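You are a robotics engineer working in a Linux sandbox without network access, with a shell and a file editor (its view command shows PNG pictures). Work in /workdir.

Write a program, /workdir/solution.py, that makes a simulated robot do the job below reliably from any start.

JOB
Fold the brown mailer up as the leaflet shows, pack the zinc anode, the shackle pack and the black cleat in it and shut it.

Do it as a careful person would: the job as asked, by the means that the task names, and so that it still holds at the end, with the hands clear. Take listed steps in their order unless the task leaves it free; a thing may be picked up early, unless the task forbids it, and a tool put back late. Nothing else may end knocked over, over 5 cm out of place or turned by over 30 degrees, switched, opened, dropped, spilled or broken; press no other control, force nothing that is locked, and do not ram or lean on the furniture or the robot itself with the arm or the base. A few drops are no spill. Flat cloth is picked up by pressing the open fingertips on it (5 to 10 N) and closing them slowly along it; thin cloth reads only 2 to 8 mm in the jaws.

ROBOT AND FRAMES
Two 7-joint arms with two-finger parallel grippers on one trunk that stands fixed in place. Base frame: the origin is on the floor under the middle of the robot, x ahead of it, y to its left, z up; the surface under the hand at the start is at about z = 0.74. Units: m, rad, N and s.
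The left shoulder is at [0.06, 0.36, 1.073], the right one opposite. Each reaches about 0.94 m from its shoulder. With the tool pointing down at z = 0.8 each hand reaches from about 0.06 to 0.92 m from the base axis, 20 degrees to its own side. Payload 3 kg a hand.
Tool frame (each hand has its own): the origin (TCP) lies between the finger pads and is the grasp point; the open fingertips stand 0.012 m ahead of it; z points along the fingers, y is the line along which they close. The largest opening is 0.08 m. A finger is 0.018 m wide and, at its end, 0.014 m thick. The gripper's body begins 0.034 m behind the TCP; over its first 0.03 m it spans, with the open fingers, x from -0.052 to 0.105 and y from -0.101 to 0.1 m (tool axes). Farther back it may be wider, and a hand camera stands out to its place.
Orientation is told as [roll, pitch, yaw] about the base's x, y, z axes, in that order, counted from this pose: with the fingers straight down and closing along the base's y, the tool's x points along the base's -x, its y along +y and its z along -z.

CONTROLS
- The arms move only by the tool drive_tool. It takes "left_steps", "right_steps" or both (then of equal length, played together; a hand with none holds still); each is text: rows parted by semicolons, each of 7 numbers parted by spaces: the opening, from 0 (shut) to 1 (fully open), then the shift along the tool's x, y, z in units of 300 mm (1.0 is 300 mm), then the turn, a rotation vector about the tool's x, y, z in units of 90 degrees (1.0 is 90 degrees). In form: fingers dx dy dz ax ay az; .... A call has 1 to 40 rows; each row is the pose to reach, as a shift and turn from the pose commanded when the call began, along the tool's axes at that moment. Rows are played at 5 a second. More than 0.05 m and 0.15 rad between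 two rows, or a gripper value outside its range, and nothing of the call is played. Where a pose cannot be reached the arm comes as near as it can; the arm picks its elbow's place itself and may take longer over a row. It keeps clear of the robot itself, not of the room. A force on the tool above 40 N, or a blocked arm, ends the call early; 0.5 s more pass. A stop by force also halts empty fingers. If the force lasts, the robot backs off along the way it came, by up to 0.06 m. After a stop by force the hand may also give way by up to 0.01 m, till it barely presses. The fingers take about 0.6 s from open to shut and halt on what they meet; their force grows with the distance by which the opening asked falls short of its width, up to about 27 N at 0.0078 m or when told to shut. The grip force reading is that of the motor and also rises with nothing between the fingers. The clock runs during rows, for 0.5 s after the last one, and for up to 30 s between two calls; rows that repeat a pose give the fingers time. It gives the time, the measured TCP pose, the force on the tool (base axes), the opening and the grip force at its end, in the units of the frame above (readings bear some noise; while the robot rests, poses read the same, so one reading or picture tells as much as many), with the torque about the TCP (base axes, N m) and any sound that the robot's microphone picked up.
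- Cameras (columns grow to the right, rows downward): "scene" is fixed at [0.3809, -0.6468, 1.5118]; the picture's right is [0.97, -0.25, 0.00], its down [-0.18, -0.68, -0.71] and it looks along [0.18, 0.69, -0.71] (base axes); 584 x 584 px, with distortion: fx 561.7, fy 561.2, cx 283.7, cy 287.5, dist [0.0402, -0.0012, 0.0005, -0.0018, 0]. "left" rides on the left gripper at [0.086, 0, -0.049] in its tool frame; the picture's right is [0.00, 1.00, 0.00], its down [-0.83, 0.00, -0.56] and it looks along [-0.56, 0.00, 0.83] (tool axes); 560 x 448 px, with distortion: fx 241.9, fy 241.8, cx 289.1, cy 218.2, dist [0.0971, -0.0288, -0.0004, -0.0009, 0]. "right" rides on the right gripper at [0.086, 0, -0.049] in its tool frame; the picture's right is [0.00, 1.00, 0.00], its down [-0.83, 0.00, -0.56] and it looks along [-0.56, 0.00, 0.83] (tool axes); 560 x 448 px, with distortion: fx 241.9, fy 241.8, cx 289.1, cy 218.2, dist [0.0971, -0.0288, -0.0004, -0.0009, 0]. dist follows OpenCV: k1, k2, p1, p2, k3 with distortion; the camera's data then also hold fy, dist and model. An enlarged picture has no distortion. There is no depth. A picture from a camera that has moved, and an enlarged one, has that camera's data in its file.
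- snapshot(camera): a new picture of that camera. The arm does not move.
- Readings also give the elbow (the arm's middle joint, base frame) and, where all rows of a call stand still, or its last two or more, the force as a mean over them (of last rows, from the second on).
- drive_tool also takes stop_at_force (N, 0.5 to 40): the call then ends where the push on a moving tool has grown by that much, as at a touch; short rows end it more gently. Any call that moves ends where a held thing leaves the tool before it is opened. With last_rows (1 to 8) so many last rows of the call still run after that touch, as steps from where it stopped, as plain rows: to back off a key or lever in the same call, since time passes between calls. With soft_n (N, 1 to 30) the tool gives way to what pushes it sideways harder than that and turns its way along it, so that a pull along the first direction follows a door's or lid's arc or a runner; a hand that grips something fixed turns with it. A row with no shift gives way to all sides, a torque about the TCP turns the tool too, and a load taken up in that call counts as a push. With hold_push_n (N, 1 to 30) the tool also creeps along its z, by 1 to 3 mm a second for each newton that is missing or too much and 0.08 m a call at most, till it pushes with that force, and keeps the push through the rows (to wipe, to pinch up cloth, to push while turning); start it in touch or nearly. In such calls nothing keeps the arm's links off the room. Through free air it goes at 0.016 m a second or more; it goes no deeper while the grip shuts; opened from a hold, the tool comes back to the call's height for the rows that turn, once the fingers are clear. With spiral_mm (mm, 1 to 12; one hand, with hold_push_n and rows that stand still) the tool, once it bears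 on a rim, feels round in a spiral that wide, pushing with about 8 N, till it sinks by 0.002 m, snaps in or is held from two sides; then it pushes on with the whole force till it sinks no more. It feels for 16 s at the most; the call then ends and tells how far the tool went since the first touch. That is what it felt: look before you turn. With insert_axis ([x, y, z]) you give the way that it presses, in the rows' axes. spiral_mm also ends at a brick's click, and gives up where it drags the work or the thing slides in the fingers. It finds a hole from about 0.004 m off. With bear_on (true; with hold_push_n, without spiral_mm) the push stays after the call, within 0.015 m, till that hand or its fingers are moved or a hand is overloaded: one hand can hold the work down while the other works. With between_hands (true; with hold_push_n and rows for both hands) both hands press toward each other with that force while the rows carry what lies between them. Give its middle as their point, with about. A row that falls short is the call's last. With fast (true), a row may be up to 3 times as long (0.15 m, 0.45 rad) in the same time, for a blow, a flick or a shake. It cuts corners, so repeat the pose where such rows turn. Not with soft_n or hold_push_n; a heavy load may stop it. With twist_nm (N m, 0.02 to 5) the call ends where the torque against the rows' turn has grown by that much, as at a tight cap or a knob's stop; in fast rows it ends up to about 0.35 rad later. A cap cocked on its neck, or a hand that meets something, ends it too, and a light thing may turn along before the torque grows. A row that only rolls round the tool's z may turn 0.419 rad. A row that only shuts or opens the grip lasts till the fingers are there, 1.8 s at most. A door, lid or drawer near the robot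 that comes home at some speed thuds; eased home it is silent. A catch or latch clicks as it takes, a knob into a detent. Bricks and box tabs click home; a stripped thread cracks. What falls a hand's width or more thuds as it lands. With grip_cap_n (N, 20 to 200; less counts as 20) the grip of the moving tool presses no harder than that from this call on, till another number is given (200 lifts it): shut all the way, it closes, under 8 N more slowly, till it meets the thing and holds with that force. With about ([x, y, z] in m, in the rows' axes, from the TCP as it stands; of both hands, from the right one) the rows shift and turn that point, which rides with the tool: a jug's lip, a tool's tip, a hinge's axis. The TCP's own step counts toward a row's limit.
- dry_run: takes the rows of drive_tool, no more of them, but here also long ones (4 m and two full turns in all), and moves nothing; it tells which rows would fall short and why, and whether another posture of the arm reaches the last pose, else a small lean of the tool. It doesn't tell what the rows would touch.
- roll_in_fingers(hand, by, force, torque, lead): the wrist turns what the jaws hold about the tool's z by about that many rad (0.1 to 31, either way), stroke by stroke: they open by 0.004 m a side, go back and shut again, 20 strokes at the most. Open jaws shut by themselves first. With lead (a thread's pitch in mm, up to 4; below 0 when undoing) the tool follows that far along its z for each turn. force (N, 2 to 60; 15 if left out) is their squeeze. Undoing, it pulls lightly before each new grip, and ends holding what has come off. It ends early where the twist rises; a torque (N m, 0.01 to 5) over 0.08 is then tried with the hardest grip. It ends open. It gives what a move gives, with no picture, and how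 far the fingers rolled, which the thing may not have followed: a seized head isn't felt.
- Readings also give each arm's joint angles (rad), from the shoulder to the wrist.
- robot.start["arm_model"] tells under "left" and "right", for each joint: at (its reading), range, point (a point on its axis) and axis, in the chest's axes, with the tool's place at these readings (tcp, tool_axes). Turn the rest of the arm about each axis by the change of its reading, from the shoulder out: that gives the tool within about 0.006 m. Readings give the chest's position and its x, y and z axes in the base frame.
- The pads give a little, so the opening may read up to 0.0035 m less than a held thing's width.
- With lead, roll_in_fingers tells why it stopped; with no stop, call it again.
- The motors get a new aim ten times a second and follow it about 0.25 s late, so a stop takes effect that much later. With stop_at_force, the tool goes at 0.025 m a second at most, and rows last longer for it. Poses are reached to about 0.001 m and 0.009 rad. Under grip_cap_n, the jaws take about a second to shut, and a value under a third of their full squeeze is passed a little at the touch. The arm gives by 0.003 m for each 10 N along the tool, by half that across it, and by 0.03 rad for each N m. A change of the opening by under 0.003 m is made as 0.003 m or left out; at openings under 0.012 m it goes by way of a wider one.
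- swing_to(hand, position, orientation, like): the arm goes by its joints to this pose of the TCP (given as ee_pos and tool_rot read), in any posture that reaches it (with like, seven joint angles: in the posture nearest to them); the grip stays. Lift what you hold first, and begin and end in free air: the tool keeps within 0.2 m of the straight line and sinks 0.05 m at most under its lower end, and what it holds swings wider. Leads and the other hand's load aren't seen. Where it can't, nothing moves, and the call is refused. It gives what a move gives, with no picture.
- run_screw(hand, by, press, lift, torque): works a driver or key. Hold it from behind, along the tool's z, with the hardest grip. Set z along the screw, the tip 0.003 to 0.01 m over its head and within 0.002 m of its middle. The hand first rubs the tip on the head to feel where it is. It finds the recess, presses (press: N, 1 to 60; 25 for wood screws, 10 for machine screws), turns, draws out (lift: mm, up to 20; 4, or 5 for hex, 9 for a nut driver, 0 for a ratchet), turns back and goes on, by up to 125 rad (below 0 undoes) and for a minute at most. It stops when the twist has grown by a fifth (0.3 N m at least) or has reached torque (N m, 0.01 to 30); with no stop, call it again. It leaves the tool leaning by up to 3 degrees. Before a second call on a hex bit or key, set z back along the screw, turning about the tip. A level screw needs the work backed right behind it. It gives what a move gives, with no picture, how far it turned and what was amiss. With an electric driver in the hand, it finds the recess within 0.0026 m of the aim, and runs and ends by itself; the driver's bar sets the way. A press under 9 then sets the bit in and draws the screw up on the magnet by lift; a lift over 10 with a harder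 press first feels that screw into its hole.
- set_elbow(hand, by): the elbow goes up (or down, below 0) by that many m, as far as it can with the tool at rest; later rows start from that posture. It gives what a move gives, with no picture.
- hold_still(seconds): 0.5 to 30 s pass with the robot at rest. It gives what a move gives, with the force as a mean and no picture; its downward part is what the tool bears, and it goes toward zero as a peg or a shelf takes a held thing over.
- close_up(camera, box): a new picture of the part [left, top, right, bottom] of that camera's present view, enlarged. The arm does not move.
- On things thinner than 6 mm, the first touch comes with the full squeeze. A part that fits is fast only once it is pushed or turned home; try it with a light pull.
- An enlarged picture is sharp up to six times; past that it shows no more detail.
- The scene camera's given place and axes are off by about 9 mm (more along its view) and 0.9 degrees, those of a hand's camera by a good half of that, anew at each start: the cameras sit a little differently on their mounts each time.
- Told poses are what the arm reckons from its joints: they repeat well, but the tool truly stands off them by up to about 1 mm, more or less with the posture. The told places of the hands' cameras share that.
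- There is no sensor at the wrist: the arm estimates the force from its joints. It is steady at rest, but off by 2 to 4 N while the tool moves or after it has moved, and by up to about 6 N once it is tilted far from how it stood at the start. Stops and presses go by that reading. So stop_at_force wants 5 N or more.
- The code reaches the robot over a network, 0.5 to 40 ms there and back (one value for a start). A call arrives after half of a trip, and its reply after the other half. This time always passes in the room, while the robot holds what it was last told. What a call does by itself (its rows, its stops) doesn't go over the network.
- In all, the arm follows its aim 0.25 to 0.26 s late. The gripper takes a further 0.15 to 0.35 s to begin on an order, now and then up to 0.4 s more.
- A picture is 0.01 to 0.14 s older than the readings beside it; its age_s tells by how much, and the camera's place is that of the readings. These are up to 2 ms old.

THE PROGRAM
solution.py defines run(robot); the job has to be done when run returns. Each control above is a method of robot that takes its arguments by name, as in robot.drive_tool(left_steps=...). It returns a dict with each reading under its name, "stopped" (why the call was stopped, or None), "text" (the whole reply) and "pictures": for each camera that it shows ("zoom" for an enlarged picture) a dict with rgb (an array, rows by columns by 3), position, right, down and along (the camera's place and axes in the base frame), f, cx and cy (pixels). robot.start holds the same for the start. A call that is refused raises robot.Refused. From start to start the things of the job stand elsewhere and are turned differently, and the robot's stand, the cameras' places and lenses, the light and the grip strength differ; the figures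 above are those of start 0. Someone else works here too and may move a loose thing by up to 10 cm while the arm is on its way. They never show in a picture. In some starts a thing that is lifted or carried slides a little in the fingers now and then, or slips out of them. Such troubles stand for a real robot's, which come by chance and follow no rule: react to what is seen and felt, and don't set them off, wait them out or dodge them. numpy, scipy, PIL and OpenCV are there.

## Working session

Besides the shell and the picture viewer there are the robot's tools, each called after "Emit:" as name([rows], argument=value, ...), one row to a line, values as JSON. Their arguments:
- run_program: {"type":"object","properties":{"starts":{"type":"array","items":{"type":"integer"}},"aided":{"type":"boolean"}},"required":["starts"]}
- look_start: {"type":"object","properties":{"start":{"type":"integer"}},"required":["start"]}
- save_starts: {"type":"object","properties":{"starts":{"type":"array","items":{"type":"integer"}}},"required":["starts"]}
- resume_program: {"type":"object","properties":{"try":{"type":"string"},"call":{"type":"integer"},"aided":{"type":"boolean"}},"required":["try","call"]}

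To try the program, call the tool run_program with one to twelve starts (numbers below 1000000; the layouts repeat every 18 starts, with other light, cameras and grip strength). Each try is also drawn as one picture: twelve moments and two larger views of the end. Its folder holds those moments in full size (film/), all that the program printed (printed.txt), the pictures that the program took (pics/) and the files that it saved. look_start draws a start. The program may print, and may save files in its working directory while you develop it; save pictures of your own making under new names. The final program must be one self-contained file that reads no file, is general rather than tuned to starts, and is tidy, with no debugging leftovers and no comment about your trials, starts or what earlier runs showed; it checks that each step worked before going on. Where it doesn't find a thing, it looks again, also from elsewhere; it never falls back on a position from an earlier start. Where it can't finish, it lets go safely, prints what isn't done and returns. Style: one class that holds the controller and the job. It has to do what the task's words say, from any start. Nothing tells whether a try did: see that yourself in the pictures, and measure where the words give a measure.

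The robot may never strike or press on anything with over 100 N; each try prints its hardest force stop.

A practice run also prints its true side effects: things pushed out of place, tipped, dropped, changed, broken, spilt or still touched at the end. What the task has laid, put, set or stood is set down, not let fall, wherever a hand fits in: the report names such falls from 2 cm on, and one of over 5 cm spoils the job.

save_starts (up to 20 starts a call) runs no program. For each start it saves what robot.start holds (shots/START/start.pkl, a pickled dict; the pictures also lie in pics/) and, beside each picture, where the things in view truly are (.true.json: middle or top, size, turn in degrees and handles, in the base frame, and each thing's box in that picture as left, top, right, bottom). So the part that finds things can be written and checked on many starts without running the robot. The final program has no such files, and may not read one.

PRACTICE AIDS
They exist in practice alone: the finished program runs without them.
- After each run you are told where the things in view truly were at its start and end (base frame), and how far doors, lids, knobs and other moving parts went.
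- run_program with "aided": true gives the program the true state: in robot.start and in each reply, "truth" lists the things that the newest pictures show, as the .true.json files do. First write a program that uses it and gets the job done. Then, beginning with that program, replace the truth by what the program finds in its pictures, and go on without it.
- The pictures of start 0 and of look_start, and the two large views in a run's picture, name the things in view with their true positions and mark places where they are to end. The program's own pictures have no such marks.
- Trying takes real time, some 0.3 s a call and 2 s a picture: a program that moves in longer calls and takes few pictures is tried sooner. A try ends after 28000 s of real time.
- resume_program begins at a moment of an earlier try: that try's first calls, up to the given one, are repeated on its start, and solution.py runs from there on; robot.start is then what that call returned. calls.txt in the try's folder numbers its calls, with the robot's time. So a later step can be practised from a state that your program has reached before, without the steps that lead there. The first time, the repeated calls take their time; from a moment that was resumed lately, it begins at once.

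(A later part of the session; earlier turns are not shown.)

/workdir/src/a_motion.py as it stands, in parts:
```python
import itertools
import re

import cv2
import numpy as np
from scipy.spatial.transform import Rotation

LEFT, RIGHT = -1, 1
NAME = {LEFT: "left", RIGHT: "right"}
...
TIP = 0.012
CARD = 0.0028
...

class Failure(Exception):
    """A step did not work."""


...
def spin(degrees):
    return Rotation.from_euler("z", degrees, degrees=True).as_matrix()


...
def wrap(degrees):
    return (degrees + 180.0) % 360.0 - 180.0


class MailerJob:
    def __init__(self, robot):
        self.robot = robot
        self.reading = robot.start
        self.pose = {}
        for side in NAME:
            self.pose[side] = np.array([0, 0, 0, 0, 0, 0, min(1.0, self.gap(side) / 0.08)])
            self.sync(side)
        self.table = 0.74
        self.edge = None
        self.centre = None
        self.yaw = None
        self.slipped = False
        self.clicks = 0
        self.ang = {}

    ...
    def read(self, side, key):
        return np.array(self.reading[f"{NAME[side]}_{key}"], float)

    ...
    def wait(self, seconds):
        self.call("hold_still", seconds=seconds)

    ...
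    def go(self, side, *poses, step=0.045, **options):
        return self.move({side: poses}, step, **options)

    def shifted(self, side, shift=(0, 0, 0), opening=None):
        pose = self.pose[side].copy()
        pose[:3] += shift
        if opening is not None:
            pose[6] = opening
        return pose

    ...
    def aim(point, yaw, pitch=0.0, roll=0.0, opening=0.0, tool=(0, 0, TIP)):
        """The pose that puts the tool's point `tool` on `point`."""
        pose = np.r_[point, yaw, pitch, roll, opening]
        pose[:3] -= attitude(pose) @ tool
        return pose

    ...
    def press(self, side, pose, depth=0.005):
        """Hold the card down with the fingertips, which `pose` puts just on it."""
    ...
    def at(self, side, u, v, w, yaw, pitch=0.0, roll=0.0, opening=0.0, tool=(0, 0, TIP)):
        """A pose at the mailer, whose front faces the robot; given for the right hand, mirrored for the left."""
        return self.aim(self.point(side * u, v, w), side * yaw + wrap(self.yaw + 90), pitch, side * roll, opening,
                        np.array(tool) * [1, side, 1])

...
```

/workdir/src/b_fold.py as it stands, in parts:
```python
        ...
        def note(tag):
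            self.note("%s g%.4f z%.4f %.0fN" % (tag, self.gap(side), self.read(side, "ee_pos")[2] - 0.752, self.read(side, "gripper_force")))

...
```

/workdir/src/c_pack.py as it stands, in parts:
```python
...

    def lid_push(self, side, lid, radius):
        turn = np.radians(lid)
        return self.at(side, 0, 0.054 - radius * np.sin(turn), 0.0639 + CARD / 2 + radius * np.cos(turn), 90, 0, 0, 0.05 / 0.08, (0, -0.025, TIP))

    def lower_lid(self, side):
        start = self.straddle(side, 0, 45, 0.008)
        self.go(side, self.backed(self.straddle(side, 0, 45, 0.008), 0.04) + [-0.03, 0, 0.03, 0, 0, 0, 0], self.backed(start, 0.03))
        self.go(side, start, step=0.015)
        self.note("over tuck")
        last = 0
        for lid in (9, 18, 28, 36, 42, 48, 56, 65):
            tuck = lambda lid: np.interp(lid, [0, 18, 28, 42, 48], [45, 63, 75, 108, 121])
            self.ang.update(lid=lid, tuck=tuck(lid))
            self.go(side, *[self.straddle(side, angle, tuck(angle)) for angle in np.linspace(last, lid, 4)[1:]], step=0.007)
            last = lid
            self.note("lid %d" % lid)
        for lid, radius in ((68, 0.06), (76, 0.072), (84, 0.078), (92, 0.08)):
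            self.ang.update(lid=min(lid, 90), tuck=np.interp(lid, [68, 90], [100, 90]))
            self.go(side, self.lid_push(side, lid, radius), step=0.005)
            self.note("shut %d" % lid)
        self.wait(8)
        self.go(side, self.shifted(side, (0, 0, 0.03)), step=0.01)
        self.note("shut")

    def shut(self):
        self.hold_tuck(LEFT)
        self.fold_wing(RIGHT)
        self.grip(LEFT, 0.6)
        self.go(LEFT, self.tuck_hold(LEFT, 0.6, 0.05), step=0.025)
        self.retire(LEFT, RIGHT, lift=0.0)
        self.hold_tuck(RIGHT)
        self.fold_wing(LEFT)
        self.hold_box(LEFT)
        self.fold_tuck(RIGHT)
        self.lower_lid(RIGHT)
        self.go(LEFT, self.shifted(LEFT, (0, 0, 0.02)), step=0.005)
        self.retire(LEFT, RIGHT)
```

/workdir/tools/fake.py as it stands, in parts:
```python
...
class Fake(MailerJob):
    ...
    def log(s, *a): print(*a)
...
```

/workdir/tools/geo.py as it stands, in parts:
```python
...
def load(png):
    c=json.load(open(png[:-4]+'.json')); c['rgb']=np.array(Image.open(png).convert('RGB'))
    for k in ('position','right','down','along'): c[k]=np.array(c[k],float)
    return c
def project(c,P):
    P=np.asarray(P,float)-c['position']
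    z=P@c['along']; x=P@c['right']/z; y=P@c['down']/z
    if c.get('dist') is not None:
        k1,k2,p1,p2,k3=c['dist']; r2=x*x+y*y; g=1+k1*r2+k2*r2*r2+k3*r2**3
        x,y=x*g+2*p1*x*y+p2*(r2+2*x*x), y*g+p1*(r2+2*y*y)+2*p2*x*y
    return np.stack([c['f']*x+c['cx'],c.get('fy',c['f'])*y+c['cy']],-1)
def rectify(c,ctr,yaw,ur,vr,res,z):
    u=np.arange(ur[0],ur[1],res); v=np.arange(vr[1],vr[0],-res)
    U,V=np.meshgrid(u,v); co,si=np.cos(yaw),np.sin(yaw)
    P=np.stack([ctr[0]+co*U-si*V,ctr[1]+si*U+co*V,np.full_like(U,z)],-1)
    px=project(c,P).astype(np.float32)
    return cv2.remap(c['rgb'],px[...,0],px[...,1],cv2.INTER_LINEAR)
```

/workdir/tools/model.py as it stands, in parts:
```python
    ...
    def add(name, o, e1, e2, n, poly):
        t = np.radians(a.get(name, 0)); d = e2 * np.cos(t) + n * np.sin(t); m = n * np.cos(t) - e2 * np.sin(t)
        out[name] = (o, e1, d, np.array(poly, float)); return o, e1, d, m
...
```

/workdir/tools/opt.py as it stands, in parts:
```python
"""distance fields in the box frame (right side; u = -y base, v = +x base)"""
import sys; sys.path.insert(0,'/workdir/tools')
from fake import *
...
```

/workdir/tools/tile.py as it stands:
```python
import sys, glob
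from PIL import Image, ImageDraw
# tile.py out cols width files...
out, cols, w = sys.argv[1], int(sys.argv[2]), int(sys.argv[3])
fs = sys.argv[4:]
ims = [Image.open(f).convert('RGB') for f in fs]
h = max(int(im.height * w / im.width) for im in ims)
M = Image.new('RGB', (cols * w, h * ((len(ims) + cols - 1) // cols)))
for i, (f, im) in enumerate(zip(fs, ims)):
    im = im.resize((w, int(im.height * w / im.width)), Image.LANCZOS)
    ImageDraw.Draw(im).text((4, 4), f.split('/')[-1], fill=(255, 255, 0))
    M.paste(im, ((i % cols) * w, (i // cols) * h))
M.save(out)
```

```bash
cd /workdir; python3 - <<'E'
p='src/c_pack.py'; s=open(p).read()
a=s.index("    def lid_push"); b=s.index("    def lower_lid")
s=s[:a]+'''    def lid_push(self, side, lid):
        """The rear finger on the lid, the front one clear of its edge."""
        turn = np.radians(lid)
        return self.at(side, 0, 0.054 - 0.056 * np.sin(turn), 0.0639 + CARD / 2 + 0.056 * np.cos(turn), 90, 0, 0, 0.9, (0, -0.036, TIP))

'''+s[b:]
a=s.index("        for lid, radius in ((68"); b=s.index("    def shut(self)")
s=s[:a]+'''        for lid in (70, 80, 90):
            self.ang.update(lid=lid, tuck=np.interp(lid, [68, 90], [100, 90]))
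            self.go(side, self.lid_push(side, lid), step=0.005)
            self.note("shut %d" % lid)
        self.wait(3)
        edge = self.at(side, 0.035, -0.046, 0.0653, 90)
        self.go(side, self.shifted(side, (0, 0, 0.02)), edge + [0, 0, 0.02, 0, 0, 0, 0], step=0.02)
        self.note("lifted")
        self.press(side, edge, 0.002)
        self.wait(6)
        self.note("pressed")
        self.go(side, self.shifted(side, (0, 0, 0.02)), step=0.01)
        self.note("shut")

'''+s[b:]
open(p,'w').write(s)
E
cat tools/geo.py; python3 - <<'E'
import json,glob
for k in range(18):
    fs=glob.glob(f'/workdir/shots/{k}/pics/*.true.json')
    T={}
    for f in fs:
        j=json.load(open(f)); 
        for t in (j if isinstance(j,list) else j.get('things',j.get('truth'))): T[t['name']]=t
    print(k,' | '.join('%s %s %s'%(n.split()[-1],T[n]['centre'],T[n].get('yaw')) for n in ('brown mailer','zinc anode','shackle pack','black cleat') if n in T))
E
```

```text
import numpy as np, cv2, json
from PIL import Image
def load(png):
    c=json.load(open(png[:-4]+'.json')); c['rgb']=np.array(Image.open(png).convert('RGB'))
    for k in ('position','right','down','along'): c[k]=np.array(c[k],float)
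    return c
def project(c,P):
    P=np.asarray(P,float)-c['position']
    z=P@c['along']; x=P@c['right']/z; y=P@c['down']/z
    if c.get('dist') is not None:
        k1,k2,p1,p2,k3=c['dist']; r2=x*x+y*y; g=1+k1*r2+k2*r2*r2+k3*r2**3
        x,y=x*g+2*p1*x*y+p2*(r2+2*x*x), y*g+p1*(r2+2*y*y)+2*p2*x*y
    return np.stack([c['f']*x+c['cx'],c.get('fy',c['f'])*y+c['cy']],-1)
def rectify(c,ctr,yaw,ur,vr,res,z):
    u=np.arange(ur[0],ur[1],res); v=np.arange(vr[1],vr[0],-res)
    U,V=np.meshgrid(u,v); co,si=np.cos(yaw),np.sin(yaw)
    P=np.stack([ctr[0]+co*U-si*V,ctr[1]+si*U+co*V,np.full_like(U,z)],-1)
    px=project(c,P).astype(np.float32)
    return cv2.remap(c['rgb'],px[...,0],px[...,1],cv2.INTER_LINEAR)
0 mailer [0.576, 0.077, 0.741] -167.0 | anode [0.785, 0.22, 0.748] -169.0 | pack [0.643, -0.305, 0.748] 30.0 | cleat [0.457, 0.272, 0.748] -100.0
1 mailer [0.666, -0.016, 0.741] 145.0 | anode [0.575, 0.28, 0.748] -118.0 | pack [0.653, -0.292, 0.748] -103.0 | cleat [0.752, 0.227, 0.748] -107.0
2 mailer [0.521, 0.029, 0.741] -100.0 | anode [0.655, 0.373, 0.748] -168.0 | pack [0.542, -0.297, 0.748] 14.0 | cleat [0.456, 0.307, 0.748] 122.0
3 mailer [0.503, -0.053, 0.741] -16.0 | anode [0.36, 0.155, 0.748] -118.0 | pack [0.372, -0.266, 0.748] -45.0 | cleat [0.446, 0.288, 0.748] 16.0
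4 mailer [0.549, -0.066, 0.741] -50.0 | anode [0.525, 0.265, 0.748] -14.0 | pack [0.518, -0.314, 0.748] -106.0 | cleat [0.48, 0.361, 0.748] -79.0
5 mailer [0.52, -0.03, 0.741] 15.0 | anode [0.709, 0.176, 0.748] -131.0 | pack [0.663, -0.258, 0.748] 72.0 | cleat [0.568, 0.274, 0.748] 134.0
6 mailer [0.501, -0.024, 0.741] -154.0 | anode [0.551, 0.381, 0.748] -148.0 | pack [0.552, -0.381, 0.748] 128.0 | cleat [0.717, 0.338, 0.748] -39.0
7 mailer [0.474, 0.091, 0.741] -88.0 | anode [0.644, 0.358, 0.748] 114.0 | pack [0.714, -0.195, 0.748] 116.0 | cleat [0.738, 0.454, 0.748] 46.0
8 mailer [0.606, -0.002, 0.741] 106.0 | anode [0.632, 0.295, 0.748] -30.0 | pack [0.416, -0.361, 0.748] 68.0 | cleat [0.418, 0.168, 0.748] -109.0
9 mailer [0.566, 0.165, 0.741] 172.0 | anode [0.475, 0.434, 0.748] 17.0 | pack [0.411, -0.134, 0.748] 6.0 | cleat [0.565, 0.358, 0.748] -46.0
10 mailer [0.59, -0.002, 0.741] -90.0 | anode [0.448, 0.302, 0.748] -159.0 | pack [0.516, -0.316, 0.748] 101.0 | cleat [0.468, 0.173, 0.748] -102.0
11 mailer [0.493, 0.004, 0.741] -118.0 | anode [0.596, 0.254, 0.748] -46.0 | pack [0.499, -0.3, 0.748] -27.0 | cleat [0.695, 0.254, 0.748] 136.0
12 mailer [0.611, 0.033, 0.741] -125.0 | anode [0.504, 0.241, 0.748] -25.0 | pack [0.6, -0.266, 0.748] -81.0 | cleat [0.607, 0.264, 0.748] -175.0
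13 mailer [0.55, 0.04, 0.741] 125.0 | anode [0.464, 0.41, 0.748] -45.0 | pack [0.706, -0.241, 0.748] -40.0 | cleat [0.655, 0.396, 0.748] -111.0
14 mailer [0.685, 0.112, 0.741] -164.0 | anode [0.766, 0.275, 0.748] -10.0 | pack [0.531, -0.236, 0.748] 173.0 | cleat [0.733, 0.417, 0.748] -148.0
15 mailer [0.52, 0.006, 0.741] -91.0 | anode [0.544, 0.326, 0.748] 111.0 | pack [0.606, -0.294, 0.748] -60.0 | cleat [0.814, 0.291, 0.748] -176.0
16 mailer [0.592, -0.08, 0.741] 120.0 | anode [0.696, 0.234, 0.748] -20.0 | pack [0.526, -0.354, 0.748] -173.0 | cleat [0.597, 0.279, 0.748] 119.0
17 mailer [0.481, -0.01, 0.741] 155.0 | anode [0.549, 0.231, 0.748] 95.0 | pack [0.579, -0.315, 0.748] -164.0 | cleat [0.744, 0.142, 0.748] 168.0
```

```bash
cd /workdir; ls runs/043_start9/pics; sed -n '/^def job/,$p' runs/043_start9/solution.py; python3 tools/tile.py view/a.png 3 1680 runs/043_start9/pics/{002_left,003_right,006_right,009_right,011_right}.png shots/9/pics/000_scene.png
```

```text
000_left.json
000_left.png
000_right.json
000_right.png
000_scene.json
000_scene.png
002_left.json
002_left.png
003_right.json
003_right.png
004_scene.json
004_scene.png
006_right.json
006_right.png
009_right.json
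009_right.png
011_right.json
011_right.png
def job(d):
    import json, time
    def eye(x, y, z, yaw, pitch=34):
        return d.aim(np.array([x, y, 0.74 + z]), yaw, pitch, 0, 1, (0.086, 0, -0.049))
    t0 = time.time()
    d.move({LEFT: eye(0.5, 0.3, 0.36, -60), RIGHT: eye(0.5, -0.3, 0.36, 60)}); d.snap('left', 'right', 'scene')
    d.move({LEFT: d.rest(LEFT) + [0, 0.1, 0, 0, 0, 0, 0], RIGHT: eye(0.53, 0.0, 0.36, 0)}); d.snap('right')
    d.go(RIGHT, eye(0.55, -0.03, 0.33, 90, 25)); d.snap('right')
    d.go(RIGHT, eye(0.6, 0.0, 0.33, 175, 25)); d.snap('right')
    d.log('real', time.time() - t0, d.reading['time_s'])
    json.dump(d.th, open('truth.json', 'w'))
```

View /workdir/view/a.png

```text
read_image /workdir/view/a.png failed: ret.returncode=1, ret.stderr=b'convert: the picture is 5040x3360 pixels; each side may be at most 4096\n'
```

```bash
cd /workdir; python3 tools/tile.py view/a.png 3 560 runs/043_start9/pics/{002_left,003_right,006_right,009_right,011_right}.png shots/9/pics/000_scene.png; cat runs/043_start9/pics/006_right.json
```

```text
{"position": [0.5303, 0.0007, 1.0994], "right": [0.0032, 1.0, -0.0029], "down": [1.0, -0.0032, 0.0018], "along": [0.0018, -0.0029, -1.0], "f": 241.9, "cx": 289.1, "cy": 218.2, "fy": 241.8, "dist": [0.0971, -0.0288, -0.0004, -0.0009, 0], "model": "radial", "age_s": 0.027}
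```

View /workdir/view/a.png

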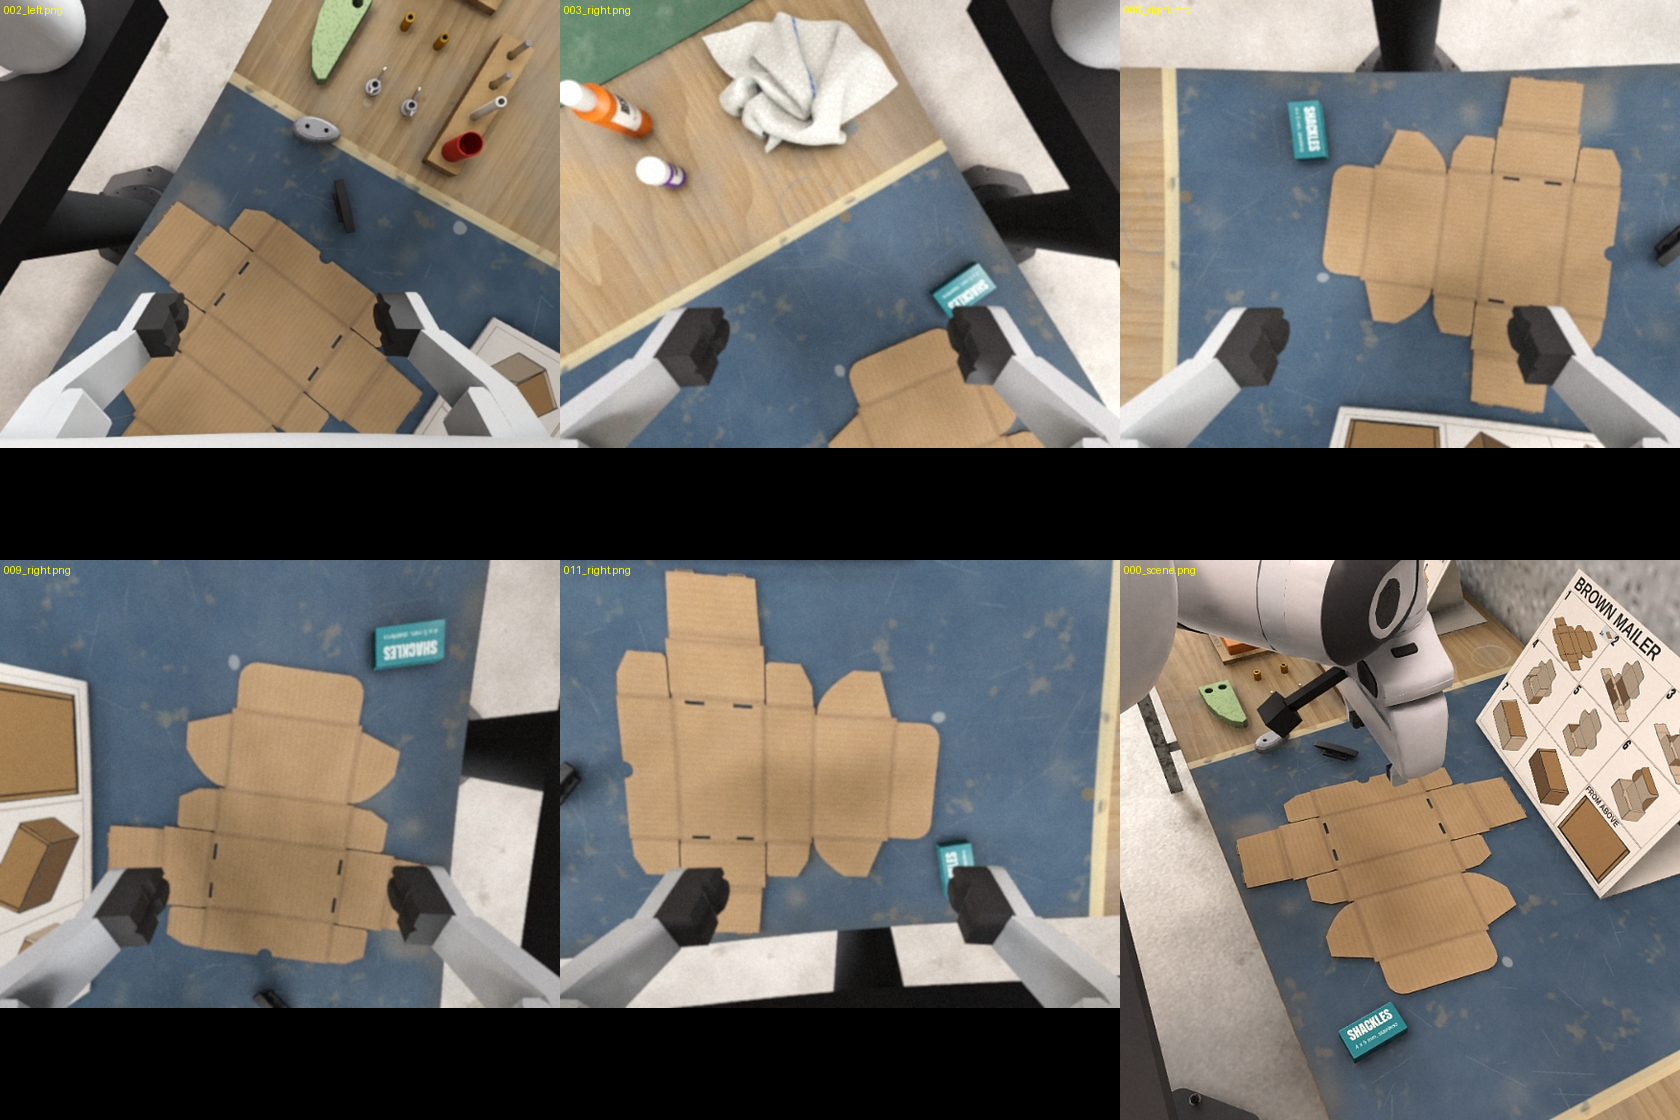

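```bash
cd /workdir; cat > /tmp/lay.py <<'E'
import sys; sys.path.insert(0,'/workdir/tools')
from geo import *
import glob
out=[]
res=0.004
for k in range(18):
    X,Y=np.meshgrid(np.arange(1.0,0.25,-res),np.arange(0.7,-0.7,-res),indexing='ij')
    P=np.stack([X,Y,X*0+0.741],-1); im=np.zeros(X.shape+(3,),np.uint8); best=np.full(X.shape,9.0)
    for n in ('scene','left','right'):
        c=load(f'shots/{k}/pics/000_{n}.png'); px=project(c,P).astype(np.float32)
        d=(P-c['position']); z=d@c['along']; r=np.hypot(d@c['right'],d@c['down'])/z
        ok=(z>0)&(r<1.4)&(px[...,0]>0)&(px[...,0]<c['rgb'].shape[1]-1)&(px[...,1]>0)&(px[...,1]<(285 if n!='scene' else 583))
        cost=np.linalg.norm(d,axis=-1)+(2 if n=='scene' else 0)
        m=ok&(cost<best); im[m]=cv2.remap(c['rgb'],px[...,0],px[...,1],cv2.INTER_LINEAR)[m]; best[m]=cost[m]
    for y in (-0.4,-0.2,0,0.2,0.4): cv2.line(im,(int((0.7-y)/res),0),(int((0.7-y)/res),6),(255,255,0),1)
    for x in (0.4,0.6,0.8): cv2.line(im,(0,int((1-x)/res)),(8,int((1-x)/res)),(255,255,0),1)
    cv2.putText(im,str(k),(10,16),0,0.6,(255,0,0),2)
    out.append(im)
out+= [np.zeros_like(out[0])]*2
Image.fromarray(np.vstack([np.hstack(out[i:i+4]) for i in range(0,20,4)])).save('view/a.png')
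E
python3 /tmp/lay.py
```

```text
(no output)
```

View /workdir/view/a.png

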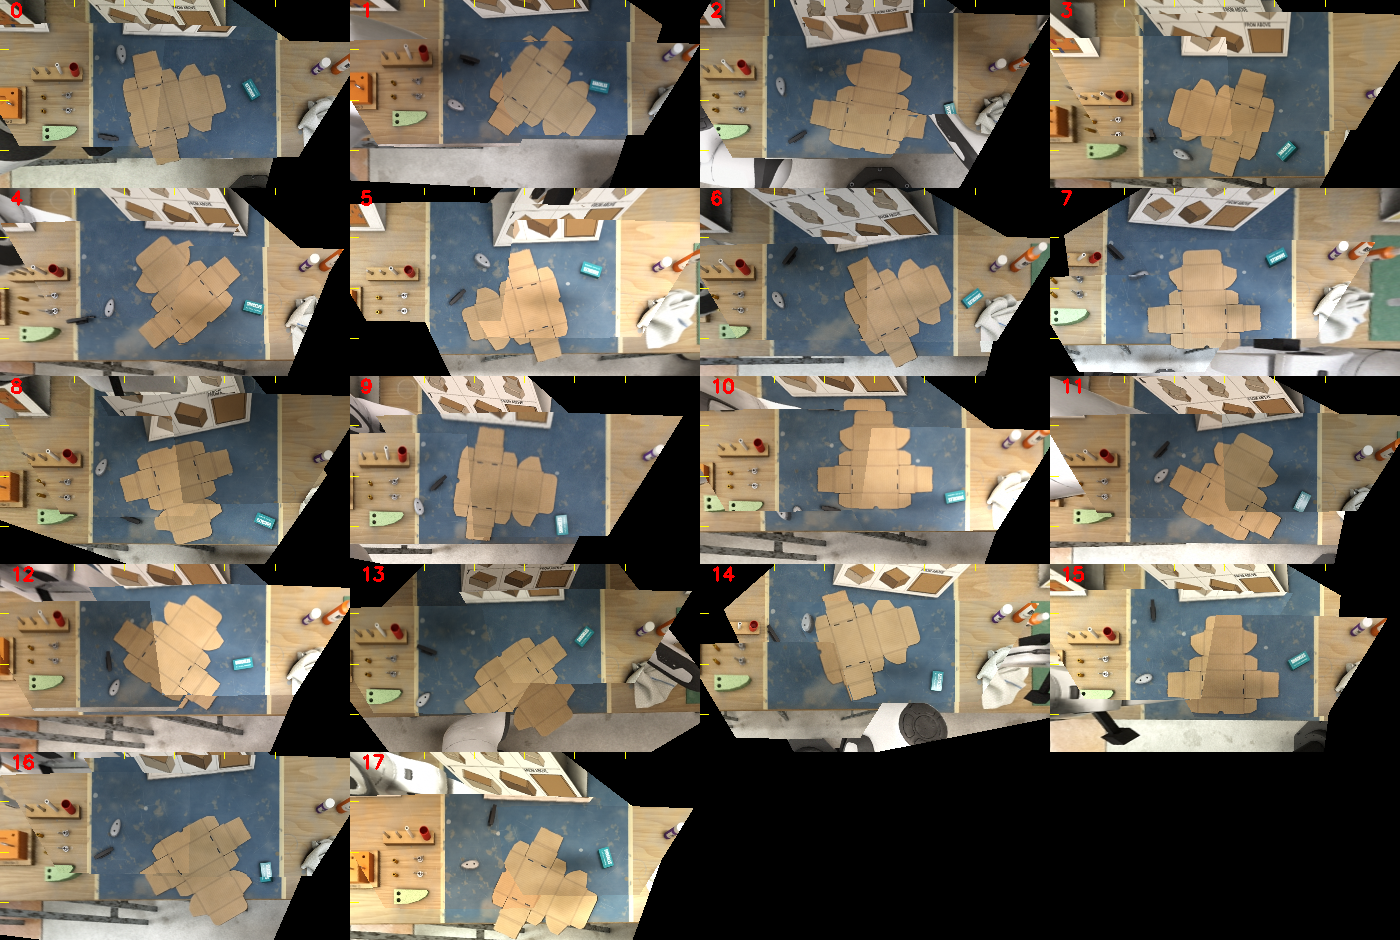

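```bash
cd /workdir; python3 - <<'E'
import json,glob,numpy as np
allT={}
for k in range(18):
    T=[]
    for f in glob.glob(f'/workdir/shots/{k}/pics/*.true.json'):
        j=json.load(open(f))
        for t in (j if isinstance(j,list) else j.get('things',j.get('truth'))):
            if not any(t['name']==u['name'] and t.get('centre')==u.get('centre') for u in T): T.append(t)
    allT[k]=T
    for n in ('zinc anode','shackle pack','black cleat'):
        it=[t for t in T if t['name']==n][0]
        near=[(t['name'],np.round(np.array(t['centre'][:2])-it['centre'][:2],3).tolist(),t.get('foot_top_z',[0,0])[1]) for t in T if 'centre' in t and t is not it and 'mailer' not in t['name'] and np.hypot(*(np.array(t['centre'][:2])-it['centre'][:2]))<0.15 and t.get('foot_top_z',[0,1])[1]>0.765]
        if near: print(k,n,it['yaw'],near)
for t in allT[14]:
    if 'mailer' not in t['name']: print({k:v for k,v in t.items() if k!='box'})
E
```

```text
8 zinc anode -30.0 [('red pouring cup', [0.023, 0.103], 0.79)]
{'name': 'zinc anode', 'centre': [0.766, 0.275, 0.748], 'size': [0.072, 0.034, 0.016], 'yaw': -10.0, 'tilt': 0, 'foot_top_z': [0.74, 0.756]}
{'name': 'shackle pack', 'centre': [0.531, -0.236, 0.748], 'size': [0.075, 0.04, 0.016], 'yaw': 173.0, 'tilt': 0, 'foot_top_z': [0.74, 0.756]}
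{'name': 'black cleat', 'centre': [0.733, 0.417, 0.748], 'size': [0.08, 0.022, 0.017], 'yaw': -148.0, 'tilt': 0, 'foot_top_z': [0.74, 0.757]}
{'name': 'green fin core', 'centre': [0.524, 0.559, 0.749], 'size': [0.132, 0.058, 0.017], 'yaw': -90.0, 'tilt': 0, 'foot_top_z': [0.74, 0.757]}
```

```bash
cd /workdir; cat > /tmp/crops.py <<'E'
import sys; sys.path.insert(0,'/workdir/tools')
from geo import *
import glob
def truth(k):
    T={}
    for f in glob.glob(f'/workdir/shots/{k}/pics/*.true.json'):
        j=json.load(open(f))
        for t in (j if isinstance(j,list) else j.get('things',j.get('truth'))): T[t['name']]=t
    return T
rows=[]
for n,cam in (('zinc anode','left'),('black cleat','left'),('shackle pack','right')):
    r=[]
    for k in range(18):
        t=truth(k)[n]; c=load(f'shots/{k}/pics/000_{cam}.png')
        r.append(rectify(c,t['centre'],np.radians(t['yaw']),(-0.07,0.07),(-0.05,0.05),0.0008,0.748))
    rows+=[np.hstack(r[:9]),np.hstack(r[9:])]
Image.fromarray(np.vstack(rows)).save('view/a.png')
E
python3 /tmp/crops.py
```

```text
(no output)
```

View /workdir/view/a.png

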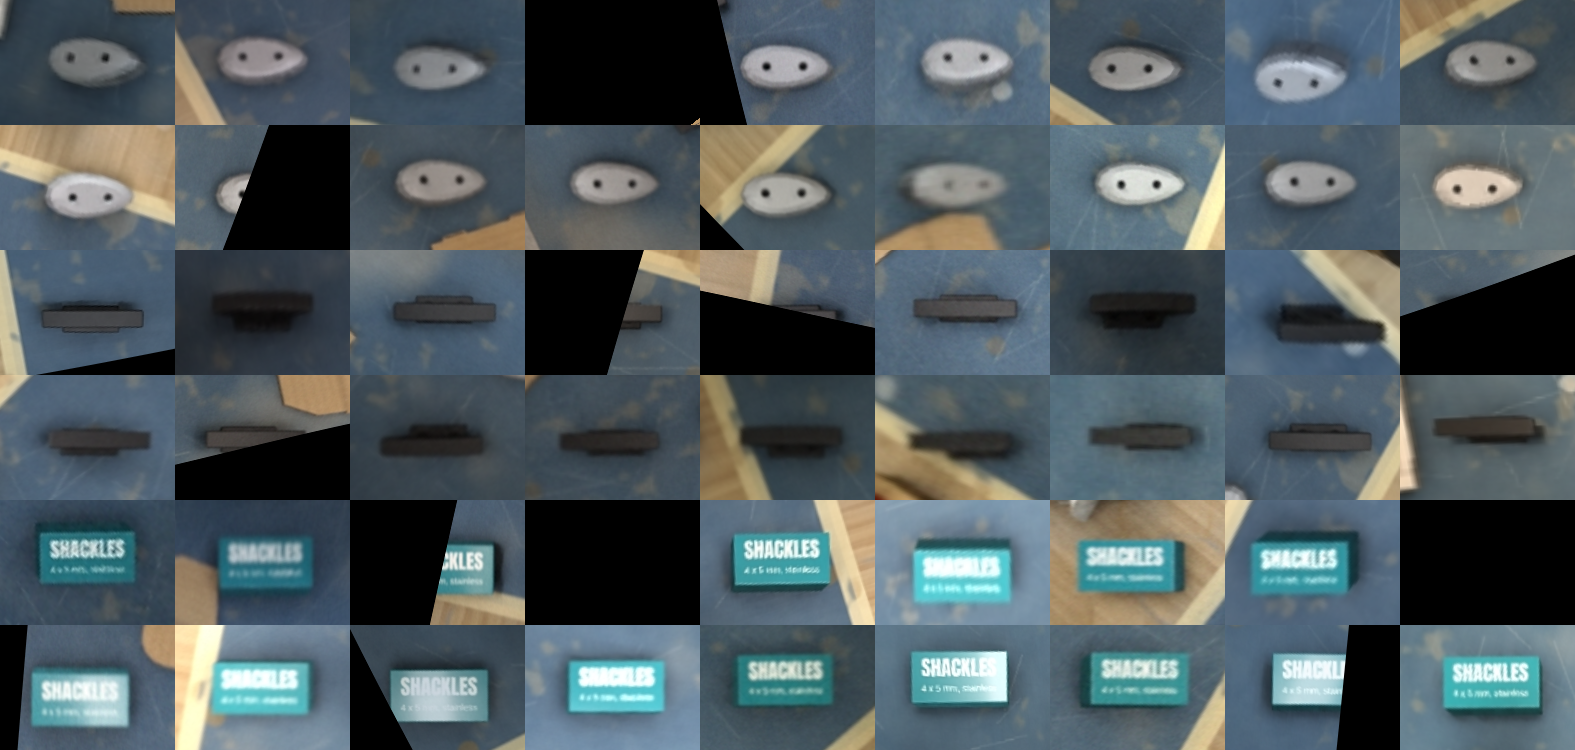

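```bash
cd /workdir; mkdir -p old; cp -r src old/src_1200; python3 - <<'E'
p='src/a_motion.py'; s=open(p).read()
s=s.replace("from scipy.spatial.transform import Rotation\n","from scipy.optimize import least_squares\nfrom scipy.spatial.transform import Rotation\n")
s=s.replace("import itertools\nimport re\n","import itertools\nimport re\nfrom collections import namedtuple\n")
s=s.replace('''class Failure(Exception):''','''def border(*lines, sides=(-1, 1), spacing=0.008):
    """Points and outward normals [u, v, nu, nv] along anticlockwise lines, and along their mirror images."""
    rows = []
    for line in map(np.array, lines):
        for start, leg in zip(line, np.diff(line, axis=0)):
            length = np.hypot(*leg)
            count = max(1, round(length / spacing))
            rows += [(*(start + leg * (i + 0.5) / count), leg[1] / length, -leg[0] / length) for i in range(count)]
    return np.concatenate([np.array(rows) * [side, 1, side, 1] for side in sides])


# What a thing looks like from above: its outline, the outline's height, the weights of log red, green and blue that
# make it stand out, the contrast to expect, how far inside and outside to sample it, and its dark spots.
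Shape = namedtuple("Shape", "edges height tint contrast inside outside spots", defaults=[()])
FLAP = [[(0.165, -0.051), (0.22, -0.0492)], [(0.2235, -0.008), (0.2235, 0.008)], [(0.226, -0.03), (0.226, -0.016)],
        [(0.226, 0.016), (0.226, 0.03)], [(0.22, 0.0492), (0.165, 0.051)]]
WALLS_AND_LID = [[(0.016, -0.1165), (0.088, -0.1165)], [(0.115, -0.112), (0.14, -0.097), (0.14, -0.065)], [(0.14, 0.065), (0.14, 0.097)],
                 [(0.115, 0.1365), (0.135, 0.1635), (0.135, 0.1965), (0.09, 0.2135)], [(0.076, 0.23), (0.076, 0.26)], [(0.056, 0.277), (0, 0.277)]]
BLANK = Shape(border(*FLAP, *WALLS_AND_LID), 0.002, (1, 0, -1), 0.4, 0.009, 0.009)
FLAPS = BLANK._replace(edges=border(*FLAP, spacing=0.004))
RIGHT_FLAP = BLANK._replace(edges=border(*FLAP, sides=[RIGHT], spacing=0.003))
RIM = BLANK._replace(edges=border([(0.016, -0.0554), (0.085, -0.0554)], [(0.095, -0.048), (0.095, 0.035)], spacing=0.004), height=0.065)
OVAL = [(0.035 * np.sin(turn), -0.016 * np.cos(turn)) for turn in np.linspace(0, np.pi, 11)]
SHAPES = {"zinc anode": Shape(border(OVAL), 0.015, (0.15, 0, 0.85), 0.3, 0.0045, 0.011, [(-0.014, 0), (0.014, 0)]),
          "shackle pack": Shape(border([(0, -0.02), (0.0375, -0.02), (0.0375, 0.02), (0, 0.02)]), 0.016, (-0.5, 1.3, -0.5), 0.25, 0.003, 0.011),
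          "black cleat": Shape(border([(0.004, -0.0065), (0.04, -0.0065)], [(0.04, -0.005), (0.04, 0.005)], [(0.04, 0.0065), (0.004, 0.0065)],
                                      spacing=0.004), 0.017, (0, 0, -1), 0.45, 0.0045, 0.012)}


class Failure(Exception):''')
s=s.replace("        self.slipped = False\n","        self.mount = {side: np.zeros(6) for side in NAME}\n        self.slipped = False\n")
open(p,'w').write(s)
E
cat > src/a_vision.py <<'E'

    # Seeing

    def eye(self, side, place, height, yaw):
        """The pose that puts the hand's camera this high above a place."""
        return self.aim(np.r_[place, self.table + height], yaw, 20, 0, self.pose[side][6], (0.086, 0, -0.049))

    def look(self, side, *poses):
        self.go(side, *poses, poses[-1], poses[-1])
        picture = self.robot.snapshot(camera=NAME[side])["pictures"][NAME[side]]
        return dict(picture, side=side, log=np.log(cv2.GaussianBlur(picture["rgb"].astype(np.float32), (0, 0), 0.7) + 10))

    def project(self, view, points, mount=None):
        """The pixels of these points, and which of them are in the picture and clear of the fingers."""
        mount = (mount or self.mount)[view["side"]]
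        local = (points - np.array(view["position"])) @ np.array([view["right"], view["down"], view["along"]]).T
        local += np.cross(mount[:3], local) + mount[3:]
        x, y = np.moveaxis(local[..., :2] / np.maximum(local[..., 2:], 0.01), -1, 0)
        k1, k2, p1, p2, k3 = view["dist"]
        r = np.minimum(x * x + y * y, 2.5)
        scale = 1 + r * (k1 + r * (k2 + r * k3))
        column = view["cx"] + view["f"] * (x * scale + 2 * p1 * x * y + p2 * (r + 2 * x * x))
        row = view["cy"] + view["fy"] * (y * scale + 2 * p2 * x * y + p1 * (r + 2 * y * y))
        return np.stack([column, row], -1), (column > 1) & (column < view["rgb"].shape[1] - 2) & (row > 1) & (y < 0.24)

    def sample(self, view, tint, points):
        """A weighted sum of the log colours at a grid of points; NaN where they are not seen."""
        pixels, seen = self.project(view, points)
        values = cv2.remap(view["log"] @ np.float32(tint), pixels.astype(np.float32), None, cv2.INTER_LINEAR)
        return np.where(seen, values, np.float32(np.nan))

    def grid(self, xs, ys, height):
        return np.stack(np.broadcast_arrays(xs[:, None], ys[None, :], self.table + height), -1)

    def search(self, view, shape, middle, reach, yaws):
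        """The best score (1 at most) and place [x, y, yaw] of a shape within reach [dx, dy] of middle."""
        cell = shape.inside * 0.6
        pairs = [(edge[:2] - shape.inside * edge[2:], edge[:2] + shape.outside * edge[2:]) for edge in shape.edges[::1 + len(shape.edges) // 64]]
        pairs += [(np.add(spot, (0, aside)), spot) for spot in shape.spots for aside in (-0.008, 0.008)] * 2
        pad, (nx, ny) = int(np.linalg.norm(pairs, axis=2).max() / cell) + 2, (np.array(reach) / cell).astype(int)
        xs, ys = (centre + cell * np.arange(-n - pad, n + pad + 1) for centre, n in zip(middle, (nx, ny)))
        top = self.sample(view, shape.tint, self.grid(xs, ys, shape.height)) / shape.contrast
        best = 0.0, np.r_[middle, 0]
        for yaw in yaws:
            score = 0
            for pair in pad + np.rint(np.array(pairs) @ spin(yaw)[:2, :2].T / cell).astype(int):
                inner, outer = (top[i:i + 2 * nx + 1, j:j + 2 * ny + 1] for i, j in pair)
                score += np.nan_to_num(np.tanh(inner - outer))
            i, j = np.unravel_index(score.argmax(), score.shape)
            best = max(best, (score[i, j] / len(pairs), np.array([xs[pad + i], ys[pad + j], yaw])), key=lambda found: found[0])
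        return best

    def outline(self, shape, place):
        """The points and normals of a shape that lies at place [x, y, yaw]."""
        turn = spin(place[2])[:, :2].T
        return shape.edges[:, :2] @ turn + [*place[:2], self.table + shape.height], shape.edges[:, 2:] @ turn

    def offsets(self, view, shape, place, reach):
        """How far outward each point of the outline really is; NaN where no edge shows."""
        points, normals = self.outline(shape, place)
        steps = np.arange(-reach - 0.002, reach + 0.00201, 0.00025)
        profiles = self.sample(view, shape.tint, points[:, None] + steps[:, None] * normals[:, None])
        drops = cv2.blur(np.nan_to_num(profiles[:, :-16] - profiles[:, 16:]), (5, 1))
        clear = (drops.max(axis=1) > 0.35 * shape.contrast) & ~np.isnan(profiles).any(axis=1)
        return np.where(clear, steps[8:-8][drops.argmax(axis=1)], np.nan)

    def fit(self, views, shape, place, reaches, calibrate=False):
        """Draw the outline onto the edges in the views; with calibrate, also correct the cameras' mounts.
        Gives the share of the outline that lies on an edge in the best view, and the place."""
        def unpack(values):
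            return values[:3] * [1, 1, 200], dict(zip(NAME, values[3:].reshape(2, 6))) if calibrate else self.mount

        def misfit(values):
            place, mount = unpack(values)
            points = self.outline(shape, place)[0]
            return np.concatenate([((self.project(view, points[clear], mount)[0] - pixels) * across).sum(axis=1)
                                   for view, clear, pixels, across in marks] + [values[3:] * 100])

        values = np.r_[np.divide(place, [1, 1, 200]), np.ravel(list(self.mount.values())) if calibrate else []]
        for reach in reaches:
            marks, (points, normals) = [], self.outline(shape, place)
            for view in views:
                offsets = self.offsets(view, shape, place, reach)
                clear = ~np.isnan(offsets)
                edge = (points + offsets[:, None] * normals)[clear]
                pixels = self.project(view, edge)[0]
                along = self.project(view, edge + np.cross([0, 0, 0.001], normals[clear]))[0] - pixels
                marks.append((view, clear, pixels, along[:, ::-1] * [1, -1] / np.linalg.norm(along, axis=1, keepdims=True)))
            if sum(mark[1].sum() for mark in marks) < 8:
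                return 0.0, place
            values = least_squares(misfit, values, loss="soft_l1", f_scale=0.4, x_scale=0.001).x
            place, self.mount = unpack(values)
        return max(np.mean(np.abs(self.offsets(view, shape, place, 0.004)) < 0.002) for view in views), place
E
cat > tools/vis.py <<'E'
import sys; sys.path.insert(0,'/workdir/tools')
from fake import *
import geo, json, glob, time, cv2
from PIL import Image
def view(png):
    c=geo.load(png); c['side']=LEFT if 'left' in png.split('/')[-1] else RIGHT
    c['log']=np.log(cv2.GaussianBlur(c['rgb'].astype(np.float32),(0,0),0.7)+10); c['name']=png
    return c
def truth(k):
    T={}
    for f in glob.glob(f'/workdir/shots/{k%18}/pics/*.true.json'):
        j=json.load(open(f))
        for t in (j if isinstance(j,list) else j.get('things',j.get('truth'))): T[t['name']]=t
    return T
def rect(d,v,place,ur,vr,res,h):
    U,V=np.meshgrid(np.arange(*ur,res),np.arange(vr[1],vr[0],-res))
    P=np.stack([U,V,U*0],-1)@spin(place[2]).T+[place[0],place[1],0.74+h]
    return cv2.remap(v['rgb'],d.project(v,P)[0].astype(np.float32),None,cv2.INTER_CUBIC)
E
cat > /tmp/v1.py <<'E'
import sys; sys.path.insert(0,'/workdir/tools')
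from vis import *
acc=[];offs=[]
for k in (0,1,2,3,9,14):
    d=Fake(); V=[view(f'/workdir/runs/043_start{k}/pics/{n}.png') for n in ('006_right','009_right','011_right','002_left')]
    T=truth(k); t0=time.time()
    S=[d.search(v,BLANK,(0.58,0.03),(0.25,0.3),range(-180,180,5)) for v in V]; t1=time.time()
    sc,p=max(S,key=lambda s:s[0])
    q,p2=d.fit(V,BLANK,p,(0.016,0.008,0.004,0.003),True)
    m=T['brown mailer']; a,b=T['brown mailer right inner wall']['centre'],T['brown mailer left inner wall']['centre']
    print(k,np.round([s[0] for s in S],2),p,'q %.2f'%q,'err',((p2[:2]-m['centre'][:2])*1e3).round(1),'%.2f'%wrap(p2[2]-np.degrees(np.arctan2(a[1]-b[1],a[0]-b[0]))),'mount',(d.mount[1]*1e3).round(1),(d.mount[-1]*1e3).round(1),'t %.1f %.1f'%(t1-t0,time.time()-t1))
    for v in V[:3]:
        im=rect(d,v,p2,(-0.24,0.24),(-0.13,0.29),0.0004,0.002).astype(float)
        U,W=np.meshgrid(np.arange(-0.24,0.24,0.0004),np.arange(0.29,-0.13,-0.0004)); P=np.stack([U,W,U*0],-1)@spin(p2[2]).T+[p2[0],p2[1],0.742]
        im[~d.project(v,P)[1]]=np.nan; acc.append(im.astype(np.float32)); offs.append(d.offsets(v,BLANK,p2,0.004))
im=np.nan_to_num(np.nanmean(acc,0)).astype(np.uint8).copy()
for e in BLANK.edges: cv2.circle(im,(int(round((e[0]+0.24)/0.0004)),int(round((0.29-e[1])/0.0004))),2,(255,0,0),-1)
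Image.fromarray(im).save('/workdir/view/a.png')
o=np.nanmedian(offs,0); n=len(o)//2
for e,a,b in zip(BLANK.edges[n:],o[n:],o[:n]): print(e[:2],'%.1f %.1f'%(a*1e3,b*1e3),end='; ')
E
python3 /tmp/v1.py 2>&1 | grep -v Warn
```

```text
Traceback (most recent call last):
  File "/tmp/v1.py", line 10, in <module>
    m=T['brown mailer']; a,b=T['brown mailer right inner wall']['centre'],T['brown mailer left inner wall']['centre']
                             ~^^^^^^^^^^^^^^^^^^^^^^^^^^^^^^^^^
KeyError: 'brown mailer right inner wall'
```

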